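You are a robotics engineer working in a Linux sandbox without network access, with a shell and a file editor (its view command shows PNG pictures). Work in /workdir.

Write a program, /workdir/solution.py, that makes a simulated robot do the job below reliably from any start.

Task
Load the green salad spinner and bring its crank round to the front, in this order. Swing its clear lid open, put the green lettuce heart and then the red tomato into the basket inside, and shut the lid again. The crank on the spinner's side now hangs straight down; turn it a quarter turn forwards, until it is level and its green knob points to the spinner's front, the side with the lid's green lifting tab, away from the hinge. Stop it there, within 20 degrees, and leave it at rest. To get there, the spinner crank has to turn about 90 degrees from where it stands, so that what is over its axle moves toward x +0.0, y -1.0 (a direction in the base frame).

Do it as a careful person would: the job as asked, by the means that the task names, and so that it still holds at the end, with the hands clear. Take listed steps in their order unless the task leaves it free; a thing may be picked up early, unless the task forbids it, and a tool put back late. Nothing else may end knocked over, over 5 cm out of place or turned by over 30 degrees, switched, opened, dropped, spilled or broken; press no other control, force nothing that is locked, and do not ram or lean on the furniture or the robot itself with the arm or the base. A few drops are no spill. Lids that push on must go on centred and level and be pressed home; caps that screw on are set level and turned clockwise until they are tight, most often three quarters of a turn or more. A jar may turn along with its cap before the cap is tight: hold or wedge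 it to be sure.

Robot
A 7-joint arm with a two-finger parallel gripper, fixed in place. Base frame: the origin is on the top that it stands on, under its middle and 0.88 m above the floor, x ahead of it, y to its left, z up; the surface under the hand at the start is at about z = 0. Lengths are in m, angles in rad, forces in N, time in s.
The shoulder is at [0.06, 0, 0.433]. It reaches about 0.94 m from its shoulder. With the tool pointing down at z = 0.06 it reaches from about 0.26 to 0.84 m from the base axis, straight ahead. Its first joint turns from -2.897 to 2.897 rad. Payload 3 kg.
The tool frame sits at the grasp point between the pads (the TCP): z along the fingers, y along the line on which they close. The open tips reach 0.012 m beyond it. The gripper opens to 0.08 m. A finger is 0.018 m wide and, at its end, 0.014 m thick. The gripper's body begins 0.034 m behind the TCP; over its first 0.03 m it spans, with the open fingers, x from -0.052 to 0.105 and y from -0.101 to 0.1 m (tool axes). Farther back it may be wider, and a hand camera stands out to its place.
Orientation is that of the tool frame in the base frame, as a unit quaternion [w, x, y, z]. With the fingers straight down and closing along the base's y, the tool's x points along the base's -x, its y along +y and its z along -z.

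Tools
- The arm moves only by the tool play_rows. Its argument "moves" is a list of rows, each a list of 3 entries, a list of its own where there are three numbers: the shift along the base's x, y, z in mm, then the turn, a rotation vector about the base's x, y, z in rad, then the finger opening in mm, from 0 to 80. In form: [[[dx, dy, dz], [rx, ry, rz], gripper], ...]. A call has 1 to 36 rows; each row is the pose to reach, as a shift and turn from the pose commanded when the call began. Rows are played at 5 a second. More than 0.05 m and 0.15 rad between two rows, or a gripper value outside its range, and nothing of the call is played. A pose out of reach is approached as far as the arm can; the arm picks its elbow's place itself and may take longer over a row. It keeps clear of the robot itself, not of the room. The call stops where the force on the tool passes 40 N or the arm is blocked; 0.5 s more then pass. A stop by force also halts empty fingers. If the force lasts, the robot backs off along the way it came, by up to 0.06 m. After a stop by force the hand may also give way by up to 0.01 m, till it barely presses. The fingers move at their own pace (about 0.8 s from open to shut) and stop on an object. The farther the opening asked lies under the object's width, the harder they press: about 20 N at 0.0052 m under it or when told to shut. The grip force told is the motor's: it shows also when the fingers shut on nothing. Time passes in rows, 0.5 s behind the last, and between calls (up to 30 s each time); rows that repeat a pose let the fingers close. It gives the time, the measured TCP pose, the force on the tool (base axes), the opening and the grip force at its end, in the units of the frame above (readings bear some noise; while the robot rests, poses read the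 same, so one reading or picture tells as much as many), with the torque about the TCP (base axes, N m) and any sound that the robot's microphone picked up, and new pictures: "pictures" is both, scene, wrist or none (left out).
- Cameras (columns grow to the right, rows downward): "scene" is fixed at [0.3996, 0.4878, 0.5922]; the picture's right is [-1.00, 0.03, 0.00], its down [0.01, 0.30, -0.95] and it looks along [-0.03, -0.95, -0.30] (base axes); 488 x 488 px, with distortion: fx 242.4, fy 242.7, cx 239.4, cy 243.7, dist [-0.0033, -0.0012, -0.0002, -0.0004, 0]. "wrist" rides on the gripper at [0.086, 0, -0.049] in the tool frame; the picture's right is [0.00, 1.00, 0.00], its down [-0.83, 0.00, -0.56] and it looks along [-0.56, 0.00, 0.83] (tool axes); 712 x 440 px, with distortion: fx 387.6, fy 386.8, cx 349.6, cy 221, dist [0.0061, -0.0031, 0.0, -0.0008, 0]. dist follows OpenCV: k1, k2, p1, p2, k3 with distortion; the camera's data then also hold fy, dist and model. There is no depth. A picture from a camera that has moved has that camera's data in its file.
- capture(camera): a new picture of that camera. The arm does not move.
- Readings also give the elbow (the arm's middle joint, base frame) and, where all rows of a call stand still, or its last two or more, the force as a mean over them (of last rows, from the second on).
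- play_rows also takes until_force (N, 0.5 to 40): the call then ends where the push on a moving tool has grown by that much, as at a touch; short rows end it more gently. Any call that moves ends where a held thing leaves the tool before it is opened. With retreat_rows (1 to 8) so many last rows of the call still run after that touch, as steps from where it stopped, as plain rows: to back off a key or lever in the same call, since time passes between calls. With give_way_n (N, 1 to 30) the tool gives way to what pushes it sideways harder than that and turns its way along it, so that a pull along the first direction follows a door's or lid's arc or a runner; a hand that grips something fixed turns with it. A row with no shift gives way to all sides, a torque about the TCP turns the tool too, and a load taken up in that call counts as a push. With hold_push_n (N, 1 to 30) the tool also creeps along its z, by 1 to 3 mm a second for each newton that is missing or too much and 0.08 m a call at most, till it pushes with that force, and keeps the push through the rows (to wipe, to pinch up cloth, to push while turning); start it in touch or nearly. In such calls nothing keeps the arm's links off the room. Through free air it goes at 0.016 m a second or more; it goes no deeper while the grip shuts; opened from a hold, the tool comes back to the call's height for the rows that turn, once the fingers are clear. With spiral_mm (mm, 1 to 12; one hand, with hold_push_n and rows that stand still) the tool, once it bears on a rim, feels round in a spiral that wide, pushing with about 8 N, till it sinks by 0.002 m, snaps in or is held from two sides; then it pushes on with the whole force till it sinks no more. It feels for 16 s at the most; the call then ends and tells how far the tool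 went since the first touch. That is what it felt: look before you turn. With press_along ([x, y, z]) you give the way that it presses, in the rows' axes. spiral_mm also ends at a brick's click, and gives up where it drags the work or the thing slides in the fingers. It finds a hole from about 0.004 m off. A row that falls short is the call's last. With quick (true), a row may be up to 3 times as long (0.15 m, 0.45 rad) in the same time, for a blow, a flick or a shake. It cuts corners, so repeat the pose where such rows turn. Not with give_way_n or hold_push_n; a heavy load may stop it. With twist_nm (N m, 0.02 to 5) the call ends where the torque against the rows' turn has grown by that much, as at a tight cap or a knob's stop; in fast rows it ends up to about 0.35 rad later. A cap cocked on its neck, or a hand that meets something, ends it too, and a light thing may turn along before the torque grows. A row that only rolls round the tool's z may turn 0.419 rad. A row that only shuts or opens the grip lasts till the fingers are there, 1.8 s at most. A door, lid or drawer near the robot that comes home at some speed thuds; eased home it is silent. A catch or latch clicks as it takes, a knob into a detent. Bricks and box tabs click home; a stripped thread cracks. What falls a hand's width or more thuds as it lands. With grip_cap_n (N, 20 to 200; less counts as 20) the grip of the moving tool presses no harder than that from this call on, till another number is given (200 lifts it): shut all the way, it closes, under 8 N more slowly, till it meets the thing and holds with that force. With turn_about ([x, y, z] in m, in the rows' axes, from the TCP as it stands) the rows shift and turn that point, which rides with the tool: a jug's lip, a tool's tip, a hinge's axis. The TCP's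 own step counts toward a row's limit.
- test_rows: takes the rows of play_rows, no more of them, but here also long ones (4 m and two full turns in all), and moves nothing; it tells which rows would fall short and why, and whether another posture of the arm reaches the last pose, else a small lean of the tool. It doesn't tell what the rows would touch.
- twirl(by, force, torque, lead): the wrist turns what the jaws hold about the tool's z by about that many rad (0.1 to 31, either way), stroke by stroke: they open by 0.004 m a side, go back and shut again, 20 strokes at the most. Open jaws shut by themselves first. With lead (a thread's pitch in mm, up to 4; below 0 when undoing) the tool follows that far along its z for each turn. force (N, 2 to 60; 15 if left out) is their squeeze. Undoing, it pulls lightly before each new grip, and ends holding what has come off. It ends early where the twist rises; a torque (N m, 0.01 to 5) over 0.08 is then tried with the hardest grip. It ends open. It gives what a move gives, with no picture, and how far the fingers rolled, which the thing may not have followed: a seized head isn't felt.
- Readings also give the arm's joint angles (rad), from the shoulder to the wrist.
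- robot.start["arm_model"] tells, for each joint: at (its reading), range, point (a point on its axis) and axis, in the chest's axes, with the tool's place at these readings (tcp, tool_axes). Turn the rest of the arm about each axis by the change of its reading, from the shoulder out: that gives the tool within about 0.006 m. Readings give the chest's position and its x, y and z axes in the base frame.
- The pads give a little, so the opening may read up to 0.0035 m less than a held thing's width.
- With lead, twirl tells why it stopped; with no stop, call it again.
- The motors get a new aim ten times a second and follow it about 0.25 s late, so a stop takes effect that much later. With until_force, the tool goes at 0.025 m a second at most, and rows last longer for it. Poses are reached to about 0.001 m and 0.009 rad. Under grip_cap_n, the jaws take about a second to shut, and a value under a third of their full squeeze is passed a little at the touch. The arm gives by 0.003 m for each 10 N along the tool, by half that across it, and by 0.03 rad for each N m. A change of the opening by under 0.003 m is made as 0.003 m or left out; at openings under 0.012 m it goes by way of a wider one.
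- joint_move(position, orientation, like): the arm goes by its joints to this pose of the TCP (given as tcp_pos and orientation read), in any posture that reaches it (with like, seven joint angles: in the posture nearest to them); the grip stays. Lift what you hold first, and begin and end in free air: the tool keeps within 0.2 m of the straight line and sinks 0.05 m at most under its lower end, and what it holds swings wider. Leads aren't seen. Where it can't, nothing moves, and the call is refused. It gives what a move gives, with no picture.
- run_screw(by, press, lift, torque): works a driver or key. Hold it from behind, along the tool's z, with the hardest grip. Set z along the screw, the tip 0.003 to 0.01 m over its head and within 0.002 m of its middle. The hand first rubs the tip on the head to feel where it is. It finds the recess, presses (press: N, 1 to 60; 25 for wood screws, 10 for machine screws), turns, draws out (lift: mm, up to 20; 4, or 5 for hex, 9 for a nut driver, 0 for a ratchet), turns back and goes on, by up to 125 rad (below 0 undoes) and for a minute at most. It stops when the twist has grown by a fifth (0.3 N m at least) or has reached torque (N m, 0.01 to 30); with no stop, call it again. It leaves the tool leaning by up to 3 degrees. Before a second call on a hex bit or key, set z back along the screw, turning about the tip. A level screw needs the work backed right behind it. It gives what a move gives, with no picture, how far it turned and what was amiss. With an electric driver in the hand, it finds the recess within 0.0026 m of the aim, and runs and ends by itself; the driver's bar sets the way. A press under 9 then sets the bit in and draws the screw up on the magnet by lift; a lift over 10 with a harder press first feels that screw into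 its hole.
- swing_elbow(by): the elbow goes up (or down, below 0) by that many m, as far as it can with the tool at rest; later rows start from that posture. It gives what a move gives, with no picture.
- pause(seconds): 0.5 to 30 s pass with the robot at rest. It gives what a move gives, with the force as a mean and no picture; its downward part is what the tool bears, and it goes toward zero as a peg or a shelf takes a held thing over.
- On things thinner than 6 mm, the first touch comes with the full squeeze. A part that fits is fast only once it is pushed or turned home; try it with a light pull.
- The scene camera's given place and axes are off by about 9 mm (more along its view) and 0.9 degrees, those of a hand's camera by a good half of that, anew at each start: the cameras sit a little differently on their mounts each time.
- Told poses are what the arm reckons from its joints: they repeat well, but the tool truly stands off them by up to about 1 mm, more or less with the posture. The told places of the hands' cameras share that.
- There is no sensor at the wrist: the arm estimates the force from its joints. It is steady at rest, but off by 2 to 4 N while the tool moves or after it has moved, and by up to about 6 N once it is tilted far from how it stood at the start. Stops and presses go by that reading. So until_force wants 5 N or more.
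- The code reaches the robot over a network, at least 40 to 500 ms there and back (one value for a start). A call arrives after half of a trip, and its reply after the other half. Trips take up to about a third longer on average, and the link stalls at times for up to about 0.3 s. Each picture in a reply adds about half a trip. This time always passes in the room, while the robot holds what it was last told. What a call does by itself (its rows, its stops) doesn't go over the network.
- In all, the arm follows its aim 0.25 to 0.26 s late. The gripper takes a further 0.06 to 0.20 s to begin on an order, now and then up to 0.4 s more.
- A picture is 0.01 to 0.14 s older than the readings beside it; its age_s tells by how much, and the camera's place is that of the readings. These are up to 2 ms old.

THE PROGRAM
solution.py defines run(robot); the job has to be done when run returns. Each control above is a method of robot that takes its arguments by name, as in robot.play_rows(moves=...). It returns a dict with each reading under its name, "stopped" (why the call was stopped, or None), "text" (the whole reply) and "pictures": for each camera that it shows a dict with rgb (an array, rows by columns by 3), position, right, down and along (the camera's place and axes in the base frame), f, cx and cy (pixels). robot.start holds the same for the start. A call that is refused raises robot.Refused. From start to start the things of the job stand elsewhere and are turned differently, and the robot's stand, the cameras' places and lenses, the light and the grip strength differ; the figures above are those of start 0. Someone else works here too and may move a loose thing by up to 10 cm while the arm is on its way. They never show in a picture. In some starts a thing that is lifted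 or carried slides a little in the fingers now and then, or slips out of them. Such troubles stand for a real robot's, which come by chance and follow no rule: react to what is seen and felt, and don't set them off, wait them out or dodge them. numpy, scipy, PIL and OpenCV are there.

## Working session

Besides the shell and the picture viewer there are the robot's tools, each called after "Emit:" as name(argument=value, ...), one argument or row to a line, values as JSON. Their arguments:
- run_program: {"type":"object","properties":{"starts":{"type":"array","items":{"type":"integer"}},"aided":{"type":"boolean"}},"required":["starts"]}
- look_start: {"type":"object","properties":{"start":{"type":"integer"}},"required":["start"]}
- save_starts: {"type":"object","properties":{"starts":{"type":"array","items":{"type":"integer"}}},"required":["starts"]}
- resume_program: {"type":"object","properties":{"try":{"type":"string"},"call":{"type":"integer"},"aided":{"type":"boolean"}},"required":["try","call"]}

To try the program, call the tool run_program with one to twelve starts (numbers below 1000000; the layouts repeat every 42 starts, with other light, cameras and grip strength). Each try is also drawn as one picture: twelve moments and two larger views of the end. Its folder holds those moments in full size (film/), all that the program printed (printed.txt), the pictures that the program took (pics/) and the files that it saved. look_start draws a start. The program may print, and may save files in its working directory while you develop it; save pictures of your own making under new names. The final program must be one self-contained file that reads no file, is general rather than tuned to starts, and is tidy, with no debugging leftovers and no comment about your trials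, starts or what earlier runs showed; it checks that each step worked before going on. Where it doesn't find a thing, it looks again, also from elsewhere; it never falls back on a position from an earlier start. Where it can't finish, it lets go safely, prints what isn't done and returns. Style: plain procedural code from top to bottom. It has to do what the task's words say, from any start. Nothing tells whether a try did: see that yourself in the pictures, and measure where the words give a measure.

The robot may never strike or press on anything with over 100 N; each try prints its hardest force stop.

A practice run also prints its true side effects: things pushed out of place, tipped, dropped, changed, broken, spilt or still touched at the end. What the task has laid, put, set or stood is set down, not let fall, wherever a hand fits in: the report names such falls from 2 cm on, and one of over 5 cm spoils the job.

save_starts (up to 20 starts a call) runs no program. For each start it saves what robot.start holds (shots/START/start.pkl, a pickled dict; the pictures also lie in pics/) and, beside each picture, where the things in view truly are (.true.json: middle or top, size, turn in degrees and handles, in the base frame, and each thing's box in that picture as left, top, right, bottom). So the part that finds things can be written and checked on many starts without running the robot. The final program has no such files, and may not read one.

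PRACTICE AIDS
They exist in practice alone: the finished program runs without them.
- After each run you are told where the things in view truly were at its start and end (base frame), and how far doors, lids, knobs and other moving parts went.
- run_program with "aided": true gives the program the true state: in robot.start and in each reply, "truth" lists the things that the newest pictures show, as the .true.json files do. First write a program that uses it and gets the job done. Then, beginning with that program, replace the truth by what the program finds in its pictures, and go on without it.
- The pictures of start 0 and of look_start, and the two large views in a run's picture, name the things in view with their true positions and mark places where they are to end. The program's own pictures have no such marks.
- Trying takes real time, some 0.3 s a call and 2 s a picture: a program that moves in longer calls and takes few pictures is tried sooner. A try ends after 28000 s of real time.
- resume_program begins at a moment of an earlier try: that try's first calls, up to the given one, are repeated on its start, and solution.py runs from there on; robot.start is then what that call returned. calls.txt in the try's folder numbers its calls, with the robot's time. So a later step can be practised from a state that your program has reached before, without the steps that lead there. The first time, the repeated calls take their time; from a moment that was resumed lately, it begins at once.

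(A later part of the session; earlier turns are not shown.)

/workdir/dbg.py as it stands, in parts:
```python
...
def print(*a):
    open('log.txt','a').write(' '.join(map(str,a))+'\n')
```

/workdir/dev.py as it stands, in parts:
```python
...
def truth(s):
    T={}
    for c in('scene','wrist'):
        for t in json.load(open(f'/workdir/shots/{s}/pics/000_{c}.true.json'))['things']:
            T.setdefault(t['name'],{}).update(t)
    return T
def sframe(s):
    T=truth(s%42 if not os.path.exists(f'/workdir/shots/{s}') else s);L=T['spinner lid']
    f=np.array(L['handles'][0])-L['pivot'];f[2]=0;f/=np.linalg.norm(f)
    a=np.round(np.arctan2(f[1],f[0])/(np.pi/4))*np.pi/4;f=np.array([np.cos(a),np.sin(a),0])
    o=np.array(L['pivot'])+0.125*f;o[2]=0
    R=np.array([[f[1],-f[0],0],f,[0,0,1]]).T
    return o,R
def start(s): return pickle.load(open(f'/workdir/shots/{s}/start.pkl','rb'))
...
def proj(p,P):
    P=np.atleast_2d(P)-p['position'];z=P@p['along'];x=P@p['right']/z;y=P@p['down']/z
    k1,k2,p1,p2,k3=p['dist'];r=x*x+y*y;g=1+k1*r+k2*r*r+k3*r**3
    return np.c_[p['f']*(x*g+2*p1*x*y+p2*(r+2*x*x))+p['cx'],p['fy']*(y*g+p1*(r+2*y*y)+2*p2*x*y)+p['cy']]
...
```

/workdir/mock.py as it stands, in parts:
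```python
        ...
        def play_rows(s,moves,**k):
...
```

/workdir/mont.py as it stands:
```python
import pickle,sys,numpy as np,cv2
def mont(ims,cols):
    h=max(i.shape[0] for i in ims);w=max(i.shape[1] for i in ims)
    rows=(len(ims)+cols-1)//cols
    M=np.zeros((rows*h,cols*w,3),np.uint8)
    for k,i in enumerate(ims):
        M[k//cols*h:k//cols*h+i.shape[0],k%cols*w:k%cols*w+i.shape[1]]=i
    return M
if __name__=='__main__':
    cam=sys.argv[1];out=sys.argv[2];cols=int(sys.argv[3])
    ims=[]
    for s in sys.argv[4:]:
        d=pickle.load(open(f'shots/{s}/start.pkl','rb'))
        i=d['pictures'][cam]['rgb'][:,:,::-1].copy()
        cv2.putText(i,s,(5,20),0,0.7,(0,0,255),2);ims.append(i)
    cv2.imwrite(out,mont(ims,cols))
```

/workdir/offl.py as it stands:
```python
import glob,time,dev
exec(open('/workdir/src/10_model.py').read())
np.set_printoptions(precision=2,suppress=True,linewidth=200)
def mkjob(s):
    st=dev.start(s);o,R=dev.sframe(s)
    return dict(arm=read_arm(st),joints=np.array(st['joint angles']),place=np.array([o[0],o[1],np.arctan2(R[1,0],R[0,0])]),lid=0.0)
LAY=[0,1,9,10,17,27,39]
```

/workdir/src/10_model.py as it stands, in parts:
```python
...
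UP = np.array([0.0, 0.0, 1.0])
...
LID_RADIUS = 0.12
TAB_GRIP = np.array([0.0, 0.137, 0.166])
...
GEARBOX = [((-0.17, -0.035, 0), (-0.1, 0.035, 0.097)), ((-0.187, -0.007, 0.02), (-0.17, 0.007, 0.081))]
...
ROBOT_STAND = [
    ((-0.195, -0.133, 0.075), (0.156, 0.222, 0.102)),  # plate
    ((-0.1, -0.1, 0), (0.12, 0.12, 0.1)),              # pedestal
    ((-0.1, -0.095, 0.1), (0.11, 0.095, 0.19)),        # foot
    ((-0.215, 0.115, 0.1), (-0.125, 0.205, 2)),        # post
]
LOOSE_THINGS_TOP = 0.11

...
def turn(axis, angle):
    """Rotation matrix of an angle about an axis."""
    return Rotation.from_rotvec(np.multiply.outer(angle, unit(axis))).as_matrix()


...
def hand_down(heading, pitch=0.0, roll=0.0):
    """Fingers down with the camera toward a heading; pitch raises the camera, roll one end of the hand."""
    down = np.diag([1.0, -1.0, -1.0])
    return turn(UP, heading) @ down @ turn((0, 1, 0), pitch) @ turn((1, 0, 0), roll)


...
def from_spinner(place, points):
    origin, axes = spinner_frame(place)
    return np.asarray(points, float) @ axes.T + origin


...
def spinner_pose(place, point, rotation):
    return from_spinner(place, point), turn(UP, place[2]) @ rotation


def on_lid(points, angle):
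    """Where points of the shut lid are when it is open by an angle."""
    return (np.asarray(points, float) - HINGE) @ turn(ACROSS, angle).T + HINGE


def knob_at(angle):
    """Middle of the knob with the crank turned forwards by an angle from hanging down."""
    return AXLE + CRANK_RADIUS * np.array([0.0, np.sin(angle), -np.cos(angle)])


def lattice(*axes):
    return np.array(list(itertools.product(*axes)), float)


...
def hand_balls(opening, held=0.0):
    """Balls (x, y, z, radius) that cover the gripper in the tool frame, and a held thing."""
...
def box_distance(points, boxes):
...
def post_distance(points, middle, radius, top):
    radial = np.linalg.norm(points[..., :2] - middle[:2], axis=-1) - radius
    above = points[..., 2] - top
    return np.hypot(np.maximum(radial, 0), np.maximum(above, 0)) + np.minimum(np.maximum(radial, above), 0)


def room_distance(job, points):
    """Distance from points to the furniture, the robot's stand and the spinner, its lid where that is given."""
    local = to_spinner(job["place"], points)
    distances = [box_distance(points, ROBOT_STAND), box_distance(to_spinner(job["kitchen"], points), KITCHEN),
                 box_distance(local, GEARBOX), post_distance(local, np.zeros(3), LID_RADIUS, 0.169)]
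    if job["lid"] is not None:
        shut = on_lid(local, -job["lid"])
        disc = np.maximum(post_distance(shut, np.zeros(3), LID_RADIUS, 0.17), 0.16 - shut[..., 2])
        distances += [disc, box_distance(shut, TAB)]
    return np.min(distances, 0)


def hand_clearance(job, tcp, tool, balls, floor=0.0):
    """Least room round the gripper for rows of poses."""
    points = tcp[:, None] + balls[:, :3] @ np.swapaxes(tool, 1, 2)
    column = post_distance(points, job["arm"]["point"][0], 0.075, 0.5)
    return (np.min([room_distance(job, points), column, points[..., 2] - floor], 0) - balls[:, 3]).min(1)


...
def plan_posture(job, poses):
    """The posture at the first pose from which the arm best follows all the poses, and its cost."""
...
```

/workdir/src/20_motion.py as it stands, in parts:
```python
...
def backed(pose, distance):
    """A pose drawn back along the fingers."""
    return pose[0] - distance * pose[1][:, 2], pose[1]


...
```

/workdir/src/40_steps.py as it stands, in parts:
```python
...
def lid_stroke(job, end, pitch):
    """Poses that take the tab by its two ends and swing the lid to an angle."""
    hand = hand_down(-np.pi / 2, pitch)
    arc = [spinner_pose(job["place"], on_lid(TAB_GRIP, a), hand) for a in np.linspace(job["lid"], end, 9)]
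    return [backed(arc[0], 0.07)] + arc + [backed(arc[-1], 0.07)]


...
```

View /workdir/my/a.png

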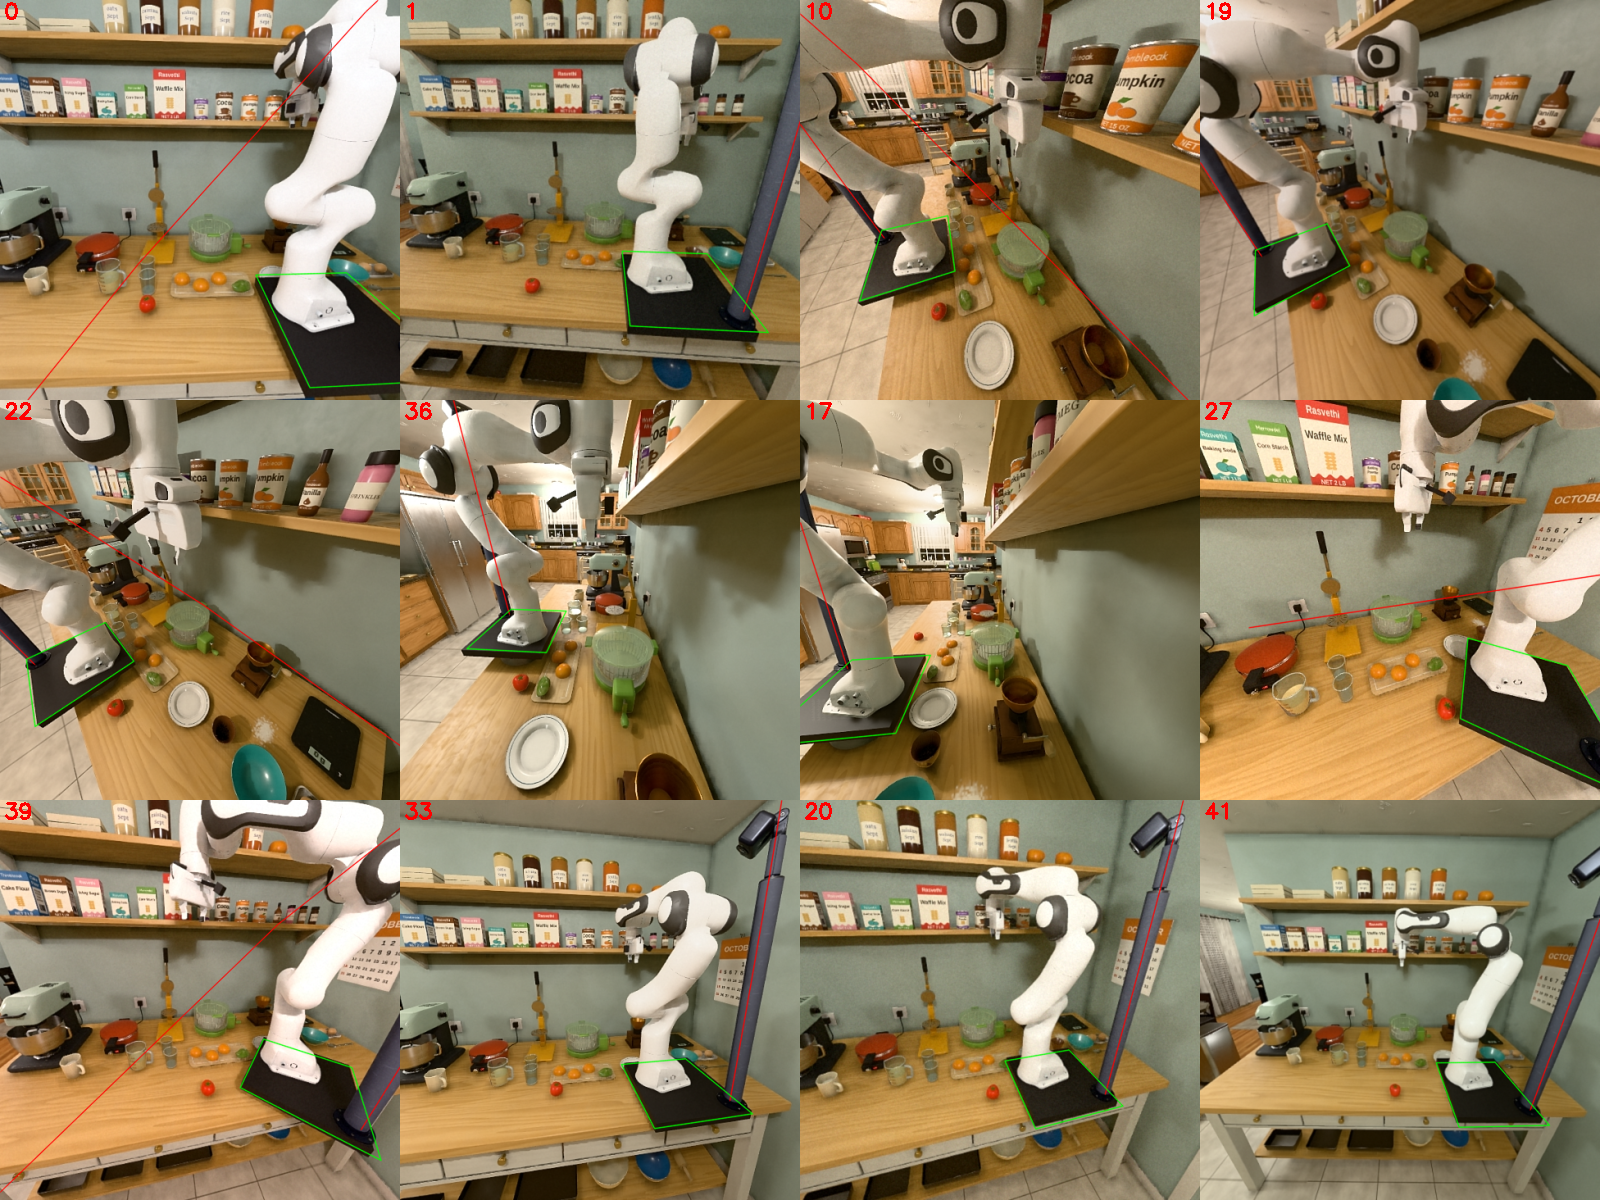

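```bash
cd /workdir && python3 - <<'E'
s=open('src/10_model.py').read()
s=s.replace("""    ((-0.215, 0.115, 0.1), (-0.125, 0.205, 2)),        # post
]
""","""]
ROBOT_POST = np.array([-0.17, 0.16])
""")
s=s.replace("""                 box_distance(local, GEARBOX), post_distance(local, np.zeros(3), LID_RADIUS, 0.169)]""","""                 box_distance(local, GEARBOX), post_distance(local, np.zeros(3), LID_RADIUS, 0.169),
                 post_distance(points, ROBOT_POST, 0.035, 2)]""")
open('src/10_model.py','w').write(s)
E
python3 - <<'E'
from offl import *
exec(open('src/20_motion.py').read());exec(open('src/40_steps.py').read())
for s in range(42):
    T=dev.truth(s);o=[]
    for n in('tomato','lettuce heart'):
        if n in T:
            c=np.array(T[n]['centre']);d=box_distance(np.array([[c[0],c[1],0.09]]),ROBOT_STAND[:1])[0]
            if d<0.11:o.append('%s %s d=%.3f'%(n[:3],c[:2].round(3).tolist(),d))
    if o:print(s,o,end='; ')
print()
job=mkjob(10);job['kitchen']=job['place']
for a0,a1 in((0,32),(32,65),(65,97),(32,0)):
    job['lid']=np.radians(a0)
    for pitch in range(0,106,15):
        poses=lid_stroke(job,np.radians(a1),np.radians(pitch));j=dict(job,lid=None)
        q,c=plan_posture(j,poses);print(a0,a1,pitch,hand_clearance(j,*map(np.array,zip(*poses)),hand_balls(0.08)).min().round(3),q,round(c,2))
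E
```

```text
0 ['let [0.183, -0.18] d=0.054']; 1 ['let [0.133, -0.18] d=0.047']; 2 ['let [0.183, -0.18] d=0.054']; 3 ['let [0.183, -0.18] d=0.054']; 4 ['let [0.183, -0.18] d=0.054']; 5 ['let [0.183, -0.18] d=0.054']; 6 ['let [0.183, -0.18] d=0.054']; 7 ['let [0.133, -0.18] d=0.047']; 8 ['let [0.183, -0.18] d=0.054']; 9 ['let [0.233, -0.18] d=0.090']; 10 ['tom [0.074, -0.227] d=0.094', 'let [0.18, -0.217] d=0.087']; 11 ['let [0.233, -0.18] d=0.090']; 12 ['let [0.233, -0.18] d=0.090']; 13 ['let [0.183, -0.18] d=0.054']; 14 ['let [0.183, -0.18] d=0.054']; 15 ['let [0.183, -0.18] d=0.054']; 16 ['let [0.183, -0.18] d=0.054']; 17 ['let [0.18, 0.183] d=0.024']; 18 ['let [0.183, -0.18] d=0.054']; 19 ['tom [-0.005, -0.182] d=0.049', 'let [0.18, -0.217] d=0.087']; 20 ['tom [0.245, -0.01] d=0.089', 'let [0.133, -0.18] d=0.047']; 21 ['let [0.233, -0.18] d=0.090']; 22 ['tom [0.006, -0.217] d=0.084', 'let [0.18, -0.217] d=0.087']; 23 ['let [0.183, -0.18] d=0.054']; 24 ['let [0.183, -0.18] d=0.054']; 25 ['tom [0.228, 0.061] d=0.072', 'let [0.183, -0.18] d=0.054']; 26 ['let [0.133, -0.18] d=0.047']; 27 ['tom [0.184, 0.166] d=0.028', 'let [0.256, 0.002] d=0.100']; 28 ['let [0.233, -0.18] d=0.090']; 29 ['let [0.133, -0.18] d=0.047']; 30 ['let [0.133, -0.18] d=0.047']; 31 ['let [0.233, -0.18] d=0.090']; 32 ['let [0.183, -0.18] d=0.054']; 33 ['let [0.233, -0.18] d=0.090']; 34 ['let [0.233, -0.18] d=0.090']; 35 ['let [0.233, -0.18] d=0.090']; 36 ['tom [0.087, -0.209] d=0.076', 'let [0.18, -0.217] d=0.087']; 37 ['let [0.233, -0.18] d=0.090']; 38 ['let [0.233, -0.18] d=0.090']; 39 ['let [0.221, -0.033] d=0.065']; 40 ['tom [0.229, -0.039] d=0.073', 'let [0.183, -0.18] d=0.054']; 41 ['let [0.233, -0.18] d=0.090']; 
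0 32 0 0.016 [ 0.68 -0.85 -1.38  2.91 -1.2   0.92 -2.75] inf
0 32 15 0.015 [ 0.66 -0.08 -1.28  2.69 -2.86 -0.27 -0.88] inf
0 32 30 0.014 [ 0.29 -0.33 -0.75  2.94  2.51  0.02  0.15] 4.29
0 32 45 0.013 [ 0.3  -0.97 -2.07  3.01 -2.68  0.18 -2.34] inf
0 32 60 0.013 [ 0.18 -1.25 -2.46  2.91 -2.86  0.03 -2.66] inf
0 32 75 0.001 [ 0.15 -1.46 -2.69  2.73 -2.86 -0.22 -2.93] inf
0 32 90 -0.01 [ 0.17 -1.67 -2.79  2.52 -2.86 -0.48 -3.04] inf
0 32 105 -0.037 [ 0.51  1.6  -0.11  2.72 -1.83  2.6   1.25] inf
32 65 0 -0.011 [ 0.66 -0.98 -0.97  2.71 -0.81  1.25 -2.85] inf
32 65 15 -0.002 [ 0.43 -1.17 -0.95  2.92 -0.96  1.05 -2.87] inf
32 65 30 0.042 [-0.21 -0.44 -0.41  2.67 -2.86 -0.47 -0.85] inf
32 65 45 0.074 [-0.13 -0.65 -0.87  2.92 -2.5  -0.26 -1.59] 3.16
32 65 60 0.051 [ 0.07 -1.01 -1.39  3.   -2.86 -0.07 -1.63] inf
32 65 75 0.037 [ 0.07 -1.33 -2.1   3.01 -2.86 -0.06 -2.36] inf
32 65 90 0.036 [ 0.08 -1.57 -2.51  2.88 -2.86 -0.22 -2.78] inf
32 65 105 0.037 [ 0.4  -1.66 -2.79  2.78 -2.28 -0.58 -3.65] inf
65 97 0 -0.065 [ 1.04 -0.79 -1.05  2.26 -0.68  1.39 -2.86] inf
65 97 15 -0.048 [ 0.85 -0.96 -0.95  2.49 -0.83  1.16 -2.8 ] inf
65 97 30 -0.026 [ 0.68 -1.11 -0.95  2.7  -1.03  0.9  -2.74] inf
65 97 45 -0.001 [ 0.53 -1.2  -1.06  2.86 -1.34  0.61 -2.64] inf
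65 97 60 0.026 [ 0.34 -0.81 -1.04  2.76 -2.35 -0.03 -1.62] 2.03
65 97 75 0.029 [ 0.51 -1.4  -1.5   2.9  -2.61  0.29 -1.94] 3.68
65 97 90 0.029 [ 0.45 -1.17 -1.29  2.96  2.59  0.43 -0.63] inf
65 97 105 0.029 [ 0.52 -1.38 -1.68  2.98  2.14  0.59 -0.66] 2.82
32 0 0 0.016 [ 0.66 -0.98 -0.97  2.71 -0.81  1.25 -2.85] inf
32 0 15 0.015 [ 0.43 -1.17 -0.95  2.92 -0.96  1.05 -2.87] inf
32 0 30 0.014 [-0.21 -0.44 -0.41  2.67 -2.86 -0.47 -0.85] inf
32 0 45 0.013 [-0.22 -0.62 -0.86  2.96 -2.28 -0.29 -1.86] inf
32 0 60 0.013 [ 0.07 -1.01 -1.39  3.   -2.86 -0.07 -1.63] inf
32 0 75 0.001 [ 0.07 -1.33 -2.1   3.01 -2.86 -0.06 -2.36] inf
32 0 90 -0.01 [ 0.08 -1.57 -2.51  2.88 -2.86 -0.22 -2.78] inf
32 0 105 -0.037 [ 0.4  -1.66 -2.79  2.78 -2.28 -0.58 -3.65] inf
```

```bash
cd /workdir && python3 - <<'E'
from offl import *
exec(open('src/20_motion.py').read());exec(open('src/40_steps.py').read())
def lid_stroke(job, end, hand):
    arc = [spinner_pose(job["place"], on_lid(TAB_GRIP, a), hand) for a in np.linspace(job["lid"], end, 9)]
    return [backed(arc[0], 0.06)] + arc + [backed(arc[-1], 0.06)]
for s in (10,39,0):
  job=mkjob(s);job['kitchen']=job['place']
  for a0,a1 in((0,32),(32,65),(65,97),(97,65),(65,32),(32,0)):
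    job['lid']=np.radians(a0)
    for sg in(1,-1):
      o=[]
      for pitch in range(-10,106,10):
        poses=lid_stroke(job,np.radians(a1),hand_down(-sg*np.pi/2,sg*np.radians(pitch)));j=dict(job,lid=None)
        h=hand_clearance(j,*map(np.array,zip(*poses)),hand_balls(0.08)).min()
        if h>0.003:
            q,c=plan_posture(j,poses)
            if c<99:o.append('%d:%.1f(%d)'%(pitch,c,h*1000))
      print(s,a0,a1,sg,' '.join(o))
E
```

```text
10 0 32 1 30:3.9(13)
10 0 32 -1 0:3.3(15) 30:4.0(13)
10 32 65 1 40:3.8(77)
10 32 65 -1 
10 65 97 1 60:2.0(26) 70:2.4(29) 80:3.4(29) 90:4.3(29) 100:3.2(29)
10 65 97 -1 60:1.9(29) 70:2.4(29) 80:3.5(29) 90:4.2(29)
10 97 65 1 60:1.9(26) 70:2.4(29) 80:3.4(29) 90:4.1(29) 100:3.1(29)
10 97 65 -1 60:1.8(29) 70:2.4(29) 80:3.5(29) 90:4.2(29)
10 65 32 1 40:3.8(77)
10 65 32 -1 
10 32 0 1 
10 32 0 -1 0:3.3(15)
39 0 32 1 0:2.5(15) 10:1.8(15) 20:2.3(14) 30:2.3(13) 40:2.2(13) 50:2.9(12)
39 0 32 -1 0:2.3(15) 10:1.7(15) 20:2.2(14) 30:2.5(13) 40:2.4(13) 50:3.6(12) 60:4.1(12) 70:3.6(12)
39 32 65 1 30:3.0(45) 50:2.8(82) 60:3.4(90)
39 32 65 -1 30:3.0(45) 50:2.7(108) 60:3.3(91) 70:3.7(73)
39 65 97 1 60:2.9(26) 70:2.7(29) 80:2.0(29) 90:1.5(29) 100:1.9(29)
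39 65 97 -1 60:1.7(29) 70:1.1(29) 80:2.4(29) 90:1.8(29) 100:1.9(29)
39 97 65 1 60:2.9(26) 70:2.7(29) 80:1.9(29) 90:1.6(29) 100:1.9(29)
39 97 65 -1 60:1.7(29) 70:1.2(29) 80:2.4(29) 90:1.8(29) 100:1.6(29)
39 65 32 1 30:3.0(45) 50:3.1(82) 60:3.7(90)
39 65 32 -1 30:2.9(45) 50:2.7(108) 60:3.2(91) 70:3.6(73)
39 32 0 1 0:2.5(15) 10:1.8(15) 20:2.3(14) 30:2.3(13) 40:2.7(13) 50:3.3(12)
39 32 0 -1 0:2.3(15) 10:1.6(15) 20:2.3(14) 30:2.6(13) 40:2.7(13) 50:3.4(12) 60:4.3(12) 70:4.5(12)
0 0 32 1 0:1.5(15) 10:0.7(15) 20:0.7(14) 30:1.0(13) 40:1.2(13) 50:1.3(12) 60:1.6(12) 70:2.0(12) 80:2.5(12) 90:2.4(12)
0 0 32 -1 0:1.6(15) 10:0.9(15) 20:1.2(14) 30:1.4(13) 40:1.8(13) 50:1.3(12) 60:1.5(12) 70:1.7(12) 80:2.1(12) 90:2.4(12)
0 32 65 1 30:2.0(45) 40:1.1(77) 50:1.2(82) 60:1.3(90) 70:1.5(106) 80:2.5(97) 90:2.4(87) 100:1.7(77)
0 32 65 -1 30:2.2(45) 40:1.6(77) 50:1.1(108) 60:1.2(91) 70:2.1(73) 80:2.2(55) 90:2.4(37) 100:1.6(23)
0 65 97 1 60:2.1(26) 70:1.3(29) 80:1.0(29) 90:0.8(29) 100:1.1(29)
0 65 97 -1 60:1.8(29) 70:1.4(29) 80:2.7(29) 90:1.2(29) 100:1.1(29)
0 97 65 1 60:2.1(26) 70:1.3(29) 80:1.0(29) 90:0.8(29) 100:1.1(29)
0 97 65 -1 60:1.8(29) 70:1.2(29) 80:2.2(29) 90:1.2(29) 100:1.1(29)
0 65 32 1 30:2.0(45) 40:1.1(77) 50:1.2(82) 60:1.2(90) 70:1.4(106) 80:2.5(97) 90:2.4(87) 100:1.7(77)
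0 65 32 -1 30:2.2(45) 40:1.6(77) 50:1.1(108) 60:1.1(91) 70:1.8(73) 80:2.2(55) 90:2.4(37) 100:1.7(23)
0 32 0 1 0:1.5(15) 10:0.7(15) 20:0.7(14) 30:0.9(13) 40:1.1(13) 50:1.3(12) 60:1.5(12) 70:2.0(12) 80:2.5(12) 90:2.4(12)
0 32 0 -1 0:1.6(15) 10:0.8(15) 20:1.2(14) 30:1.3(13) 40:1.8(13) 50:1.2(12) 60:2.3(12) 70:1.5(12) 80:2.5(12) 90:2.4(12)
```

```bash
cd /workdir && python3 - <<'E'
from offl import *
exec(open('src/20_motion.py').read());exec(open('src/40_steps.py').read())
def lid_stroke(job, end, hand):
    arc = [spinner_pose(job["place"], on_lid(TAB_GRIP, a), hand) for a in np.linspace(job["lid"], end, 9)]
    return [backed(arc[0], 0.045)] + arc + [backed(arc[-1], 0.045)]
for s in (10,):
  job=mkjob(s);job['kitchen']=job['place']
  for a0,a1 in((0,25),(0,32),(0,38),(25,50),(32,55),(32,65),(38,60),(38,68),(50,75),(55,90),(60,97)):
    job['lid']=np.radians(a0)
    for sg in(1,-1):
      o=[]
      for pitch in range(-10,76,5):
        poses=lid_stroke(job,np.radians(a1),hand_down(-sg*np.pi/2,sg*np.radians(pitch)));j=dict(job,lid=None)
        h=hand_clearance(j,*map(np.array,zip(*poses)),hand_balls(0.08)).min()
        if h>0.003:
            q,c=plan_posture(j,poses)
            if c<99:o.append('%d:%.1f(%d)'%(pitch,c,h*1000))
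      print(s,a0,a1,sg,' '.join(o))
  job['lid']=0;print(plan_posture(dict(job,lid=None),lid_stroke(job,0.56,hand_down(np.pi/2,0))))
  job['lid']=0.56;print(plan_posture(dict(job,lid=None),lid_stroke(job,1.13,hand_down(-np.pi/2,0.7))))
E
```

```text
10 0 25 1 -10:2.1(15) -5:2.1(15) 10:3.0(15) 25:3.0(14) 30:3.1(13) 35:3.5(13)
10 0 25 -1 -10:1.9(15) -5:1.9(15) 0:2.4(15) 5:2.4(15) 10:2.8(15) 25:3.1(14) 30:3.2(13) 35:3.6(13)
10 0 32 1 -5:3.3(15) 30:3.4(13) 35:3.6(13)
10 0 32 -1 -5:3.1(15) 0:3.0(15) 5:2.6(15) 10:2.8(15) 25:3.7(14) 30:3.5(13) 35:3.7(13)
10 0 38 1 30:3.8(13) 35:3.8(13)
10 0 38 -1 5:3.4(15) 10:3.0(15) 30:3.9(13) 35:4.0(13)
10 25 50 1 35:2.7(95) 40:3.2(88)
10 25 50 -1 15:4.0(74) 35:4.1(95) 40:3.3(95)
10 32 55 1 15:3.9(53) 35:3.0(107) 40:2.0(103) 45:3.0(93) 50:4.1(85)
10 32 55 -1 15:3.7(53) 20:4.0(65) 40:2.6(116) 45:3.1(106) 50:4.2(97)
10 32 65 1 40:3.7(80) 45:3.0(91)
10 32 65 -1 45:3.1(96)
10 38 60 1 20:3.8(45) 35:4.2(86) 40:2.2(101) 45:1.7(101) 50:2.9(100) 55:3.9(92)
10 38 60 -1 20:3.7(45) 45:2.0(117) 50:2.9(111) 55:4.0(103)
10 38 68 1 40:4.0(69) 45:2.1(84) 50:2.9(86) 55:3.9(89)
10 38 68 -1 45:3.4(84) 50:2.9(99)
10 50 75 1 45:3.2(60) 50:1.6(75) 55:1.5(78) 60:2.9(82) 65:3.4(86)
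10 50 75 -1 50:2.2(75) 55:1.6(91) 60:3.0(106) 65:3.5(121)
10 55 90 1 50:3.1(40) 55:2.3(49) 60:1.9(58) 65:3.0(61) 70:4.0(61)
10 55 90 -1 50:3.8(54) 55:2.8(61) 60:2.1(61) 65:3.1(61) 70:4.0(61) 75:4.2(61)
10 60 97 1 55:2.7(17) 60:2.0(26) 65:1.9(29) 70:3.0(29) 75:3.8(29)
10 60 97 -1 55:2.9(29) 60:2.1(29) 65:2.1(29) 70:3.0(29) 75:3.8(29)
(array([-1.54, -0.63,  1.46,  2.91,  1.17,  0.69, -1.18]), np.float64(3.017063049821136))
(array([ 0.01, -0.54, -0.82,  2.82, -2.62, -0.24, -1.32]), np.float64(3.6018654897214386))
```

```bash
cd /workdir
python3 - <<'E'
from dev import *
np.set_printoptions(precision=2,suppress=True,linewidth=200)
from collections import Counter
C=Counter();rows=[]
for s in range(46):
    d=start(s);o,R=sframe(s);T=truth(s)
    for c in('scene','wrist'):
        p=d['pictures'][c];C[c,p.get('model'),p['rgb'].shape[:2]]+=1
    p=d['pictures']['wrist'];L=np.log(cv2.GaussianBlur(p['rgb'].astype(np.float32),(0,0),1)+8);a=L[...,1]-L[...,0];b=L[...,1]-L[...,2]
    def at(P,r,best=None):
        u,v=proj(p,P)[0].round().astype(int)
        if not(r<u<a.shape[1]-r and r<v<a.shape[0]-r):return [np.nan]*2
        A=a[v-r:v+r+1,u-r:u+r+1].ravel();B=b[v-r:v+r+1,u-r:u+r+1].ravel()
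        m=A>=np.percentile(A,70) if best else A>-9
        return [np.median(A[m]),np.median(B[m])]
    W=lambda x:o+R@np.array(x)
    rows.append(at(W((0,.133,.169)),8,1)+at(W((-.145,0,.097)),8,1)+at(W((0,0,.169)),10)+at(W((0.05,.45,0)),8)+at(W((0,-.2,.3)),8)+at(W((-.097,.3,.03)),8,1)+at(T['tomato']['centre'],8)+at(W((.065,.282,.03)),4)+at(W((.04,.34,.008)),2)+[p['f'],np.abs(p['dist']).max()])
print(C);rows=np.array(rows)
for i,n in enumerate('tab gear lid wood wall lettuce tomato orange board f/dist'.split()):
    print(n,np.nanpercentile(rows[:,2*i],[0,10,50,90,100]),np.nanpercentile(rows[:,2*i+1],[0,10,50,90,100]))
M=[]
for s in range(46):
    d=start(s);p=d['pictures']['wrist'];w,x,y,z=d['orientation'];R=Rot.from_quat([x,y,z,w]).as_matrix();M.append(np.r_[(p['position']-np.array(d['tcp_pos']))@R,p['along']@R,p['right']@R,np.degrees(np.arctan(p['cy']/p['f'])),np.degrees(np.arctan(p['cx']/p['f']))])
np.set_printoptions(precision=3);print(np.min(M,0));print(np.max(M,0))
E
```

```text
Counter({('scene', 'radial', (488, 488)): 46, ('wrist', 'radial', (440, 712)): 46})
tab [0.15 0.18 0.22 0.28 0.32] [0.57 0.7  0.86 0.98 1.39]
gear [0.18 0.22 0.25 0.33 0.37] [0.87 0.99 1.09 1.19 1.39]
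lid [-0.01  0.02  0.06  0.11  0.16] [0.24 0.32 0.37 0.4  0.44]
wood [-0.36 -0.29 -0.23 -0.18 -0.15] [0.26 0.35 0.45 0.52 0.85]
wall [-0.08 -0.03  0.01  0.07  0.11] [0.08 0.13 0.17 0.26 0.74]
lettuce [0.07 0.1  0.14 0.2  0.25] [0.76 0.94 1.11 1.5  1.63]
tomato [-1.34 -1.24 -1.16 -0.94 -0.61] [0.46 0.62 1.04 1.4  1.43]
orange [-0.59 -0.56 -0.48 -0.44 -0.4 ] [0.84 1.1  1.75 2.18 2.24]
board [-0.33 -0.3  -0.25 -0.19 -0.17] [0.32 0.37 0.49 0.6  0.66]
f/dist [387.6 387.6 387.6 387.6 387.6] [0.01 0.01 0.01 0.01 0.01]
[ 0.085 -0.002 -0.05  -0.564 -0.003  0.826 -0.003  1.    -0.003 29.691 42.049]
[ 0.087  0.001 -0.049 -0.56   0.002  0.828  0.003  1.     0.002 29.691 42.049]
```

```bash
cd /workdir && cat > src/30_seeing.py <<'E'


# ---------------------------------------------------------------- pictures

def develop(shot):
    """A picture freed of its distortion: a pinhole camera with maps of how green and how red each pixel is."""
    lens = np.array([[shot["f"], 0, shot["cx"]], [0, shot.get("fy", shot["f"]), shot["cy"]], [0, 0, 1]])
    rgb = cv2.undistort(np.ascontiguousarray(shot["rgb"]), lens, np.array(shot.get("dist", np.zeros(5)), float))
    red, green, blue = np.log(cv2.GaussianBlur(rgb.astype(np.float32), (0, 0), 0.8) + 8).transpose(2, 0, 1)
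    return {"lens": lens, "position": np.array(shot["position"], float),
            "axes": np.column_stack([shot["right"], shot["down"], shot["along"]]),
            "green": np.minimum(green - red, 0.35 * (green - blue - 0.2)), "warmth": red - green,
            "yellow": green - blue, "rgb": rgb}


def corrected(picture, error):
    """The picture with its camera shifted and turned on its mount."""
    return dict(picture, position=picture["position"] + picture["axes"] @ error[:3],
                axes=picture["axes"] @ Rotation.from_rotvec(error[3:]).as_matrix())


def project(picture, points):
    local = (points - picture["position"]) @ picture["axes"]
    return (local @ picture["lens"][:2].T) / np.maximum(local[..., 2:], 0.001) - 1e5 * (local[..., 2:] < 0.01)


def on_level(picture, pixels, height):
    """Where the rays through pixels meet a level plane."""
    rays = np.insert(pixels, 2, 1, -1) @ np.linalg.inv(picture["lens"]).T @ picture["axes"].T
    return picture["position"] + rays * (height - picture["position"][2]) / np.minimum(rays[..., 2:], -1e-3)


def values_at(image, pixels, outside):
    """Values of an image at a table of pixels."""
    return cv2.remap(image, pixels.astype(np.float32), None, cv2.INTER_LINEAR, borderValue=outside)


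# ---------------------------------------------------------------- seeing the spinner

def ring(radius, height, count=12):
    angles = (np.arange(count) + 0.5) * 2 * np.pi / count
    return np.column_stack([radius * np.cos(angles), radius * np.sin(angles), np.full(count, height)])


def spinner_marks(lid, crank):
    """Points in and just outside the spinner's green parts, with weights for and against green."""
    groups = [(on_lid(lattice((-0.022, 0, 0.022), (0.127, 0.139), (0.166,)), lid), 1.0),
              (on_lid([(-0.048, 0.136, 0.166), (0.048, 0.136, 0.166), (0, 0.162, 0.166)], lid), -1.5),
              (on_lid(ring(0.1, 0.166), lid), 0.5), (on_lid(ring(0.145, 0.166), lid), -0.4),
              (lattice((-0.017, 0, 0.017), (-0.125,), (0.165,)), 1.0),
              (lattice((-0.045, 0.045), (-0.13,), (0.165,)), -1.0),
              (lattice((-0.16, -0.135), (-0.024, 0, 0.024), (0.03, 0.085)), 0.6),
              (lattice((-0.155,), (-0.06, 0.06), (0.03, 0.085)), -1.0),
              (knob_at(crank) + lattice((-0.004, 0.004), (0,), (0,)), 1.0),
              (knob_at(crank) + lattice((-0.03,), (0,), (0,)), -1.0)]
    return (np.vstack([points for points, _ in groups]),
            np.concatenate([np.full(len(points), weight) for points, weight in groups]))


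def spinner_match(pictures, places, lid, crank, blur):
    """How well the spinner at each of some places accounts for the green in the pictures."""
    marks, weights = spinner_marks(lid, crank)
    score = np.zeros(len(places))
    for picture in pictures:
        green = cv2.GaussianBlur(np.clip((picture["green"] + 0.03) / 0.22, 0, 1), (0, 0), blur) - 0.15
        for first in range(0, len(places), 10000):
            some = places[first:first + 10000]
            points = marks @ np.swapaxes(turn(UP, some[:, 2]), 1, 2) + (some * (1, 1, 0))[:, None]
            score[first:first + 10000] += values_at(green, project(picture, points), 0.0) @ weights
    return score


def search_spinner(pictures, places, lid, crank):
    """The best match near any of some places, and its score."""
    nudges = lattice((-1, 0, 1), (-1, 0, 1), (-1, 0, 1)) * (1, 1, 8)
    score = spinner_match(pictures, places, lid, crank, 3)
    for step, kept, blur in ((0.01, 300, 2), (0.005, 100, 1), (0.0025, 30, 1)):
        places = (places[np.argsort(-score)[:kept], None] + step * nudges).reshape(-1, 3)
        score = spinner_match(pictures, places, lid, crank, blur)
    return places[np.argmax(score)], score.max()
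E
cat > t1.py <<'E'
from offl import *
exec(open('src/30_seeing.py').read())
import sys
np.set_printoptions(precision=3)
places=lattice(np.arange(-0.9,0.9,0.025),np.arange(-0.9,0.9,0.025),np.radians(np.arange(0,360,15)))
tow=-places[:,:2];d=np.linalg.norm(tow,axis=1);fr=np.c_[-np.sin(places[:,2]),np.cos(places[:,2])]
places=places[(d>0.3)&(d<0.9)&((tow*fr).sum(1)>0)]
print(len(places))
for s in range(46):
    st=dev.start(s);job=mkjob(s);P=[develop(st['pictures'][c]) for c in('scene','wrist')];o=[]
    t=time.time()
    for pics in (P,P[:1]):
        pl,sc=search_spinner(pics,places,0,0);e=pl-job['place'];e[2]=np.degrees((e[2]+np.pi)%(2*np.pi)-np.pi);o.append('%4.0f %4.0f %5.1f  sc %4.1f'%(e[0]*1000,e[1]*1000,e[2],sc))
    print(s,' | '.join(o),'%.1fs'%(time.time()-t))
E
python3 t1.py
```

```text
43320
0   10    0   0.0  sc 19.7 |   13  130  38.1  sc 11.3 0.6s
1    5   -2   0.0  sc 19.6 |   -2  173  47.3  sc 11.8 0.5s
2   10    5   1.1  sc 21.7 |   -2   80  38.1  sc 11.5 0.5s
3    8   -5   0.0  sc 27.0 |   -2  103  38.0  sc 11.5 0.5s
4   -2    0  -1.1  sc 14.4 |  -17  103  38.0  sc 10.9 0.5s
5   13  -12   4.6  sc 16.8 |   18  -20   1.1  sc 10.9 0.5s
6   -7  -10   0.0  sc 24.8 |  -20   90  35.7  sc 10.5 0.5s
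7   -5   60  39.3  sc 11.6 |   -5   60  39.3  sc 11.0 0.5s
8    0   -5   0.0  sc 17.2 |  -17   93  40.4  sc  8.9 0.5s
9   -2  -12   0.0  sc 18.0 |    0  160  43.9  sc 11.2 0.5s
10   -2   -2   0.0  sc 25.1 |   -5    0   0.0  sc 12.0 0.5s
11    8  -10   1.1  sc 22.0 |    0  103  41.6  sc 11.6 0.5s
12    8   -2   0.0  sc 17.9 |  -20   85  40.4  sc  7.8 0.5s
13  -17  160  49.6  sc 11.9 |  -17  160  49.6  sc 11.5 0.5s
14    0   -7  -1.1  sc 23.8 |  -20   90  36.9  sc 10.0 0.5s
15   10   -7   0.0  sc 22.3 |   13  108  39.3  sc 11.1 0.5s
16    3   -2   1.1  sc 11.9 |    0  120  38.0  sc  7.7 0.5s
17   13    8   1.1  sc 19.8 |   -7   25  -1.1  sc  8.6 0.5s
18    5  -10   2.3  sc 18.1 |   10   80  39.3  sc  7.5 0.5s
19   13    8  -2.3  sc 20.3 |    8    8  -2.3  sc 10.8 0.5s
20    5  -10   0.0  sc 17.0 |   -7  100  39.3  sc 11.1 0.5s
21   15    3   0.0  sc 24.7 |    8  -10   1.1  sc 10.9 0.5s
22    5    3   0.0  sc 22.3 |   25    3  -1.1  sc 12.2 0.5s
23    3    3   0.0  sc 17.5 |   -7  128  40.4  sc 10.9 0.4s
24    5    0   1.1  sc 19.5 |    0  113  41.6  sc 10.8 0.6s
25  -45  118  48.4  sc 11.7 |  -45  118  48.4  sc 11.7 0.5s
26   10   10   0.0  sc 25.7 |    8  123  35.7  sc  9.7 0.5s
27    7    2   0.0  sc 25.2 |   15    2   0.0  sc 10.3 0.5s
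28  -35  113  52.0  sc 10.9 |  -37  105  51.9  sc 10.5 0.5s
29    8   -2   1.1  sc 20.2 |  -20   48  39.3  sc 11.6 0.5s
30    0   -7   0.0  sc 25.3 |   -2   98  34.6  sc 11.9 0.6s
31    3   -5   0.0  sc 25.4 |   -5  125  40.4  sc 11.4 0.5s
32   -7   -7   0.0  sc 26.9 |  -15  100  37.0  sc 11.4 0.6s
33    3    0   0.0  sc 21.7 |  -22  108  42.7  sc 10.9 0.5s
34   15   -2   0.0  sc 18.2 |  -22   70  40.4  sc 11.1 0.5s
35    8  -12   1.1  sc 19.6 |   -7  130  42.7  sc 10.1 0.5s
36  -10   -5   0.0  sc 30.8 |  -10  -10   0.0  sc 14.1 0.5s
37    8    3   1.1  sc 19.5 |  -10  128  42.7  sc 10.8 0.5s
38  -25  158  51.9  sc 11.1 |  -25  163  52.0  sc 11.1 0.8s
39    6   -1   0.0  sc 16.6 |  -29    7  28.9  sc  8.0 0.7s
40   -2   -2   1.1  sc 19.5 |  -17   90  38.1  sc 11.5 0.5s
41  -27   45  43.9  sc 12.5 |  -20   78  43.9  sc 11.7 0.5s
42  -17   20  40.4  sc 12.2 |   -2   80  40.4  sc 10.9 0.4s
43   10    5   0.0  sc 22.5 |  -20  165  47.3  sc 11.8 0.5s
44  -17  108  50.7  sc 12.7 |  -17  105  50.7  sc 12.0 0.4s
45   -5   15  40.4  sc 10.2 |   10   80  41.6  sc  9.3 0.6s
```

```bash
cd /workdir && cat > t2.py <<'E'
from offl import *
from mont import mont
exec(open('src/30_seeing.py').read())
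ims=[]
for s in (13,25,38,44,7,28,10,39):
    st=dev.start(s);job=mkjob(s);p=develop(st['pictures']['scene'])
    c=project(p,from_spinner(job['place'],(0,0,0.08))).astype(int);k=4
    M=np.float32([[k,0,200-k*c[0]],[0,k,150-k*c[1]]])
    a=cv2.warpAffine(p['rgb'][:,:,::-1],M,(400,300),flags=cv2.INTER_CUBIC);g=cv2.warpAffine(np.uint8(np.clip((p['green']+0.1)/0.4,0,1)*255),M,(400,300));g=cv2.cvtColor(g,cv2.COLOR_GRAY2BGR)
    m,w=spinner_marks(0,0)
    for uv,ww in zip(project(p,from_spinner(job['place'],m))@M[:,:2].T+M[:,2],w):cv2.circle(g,tuple(map(int,uv)),1,(0,255,0) if ww>0 else (0,0,255),-1)
    ims+=[a,g]
cv2.imwrite('my/a.png',mont(ims,4))
E
python3 t2.py
```

```text
(no output)
```

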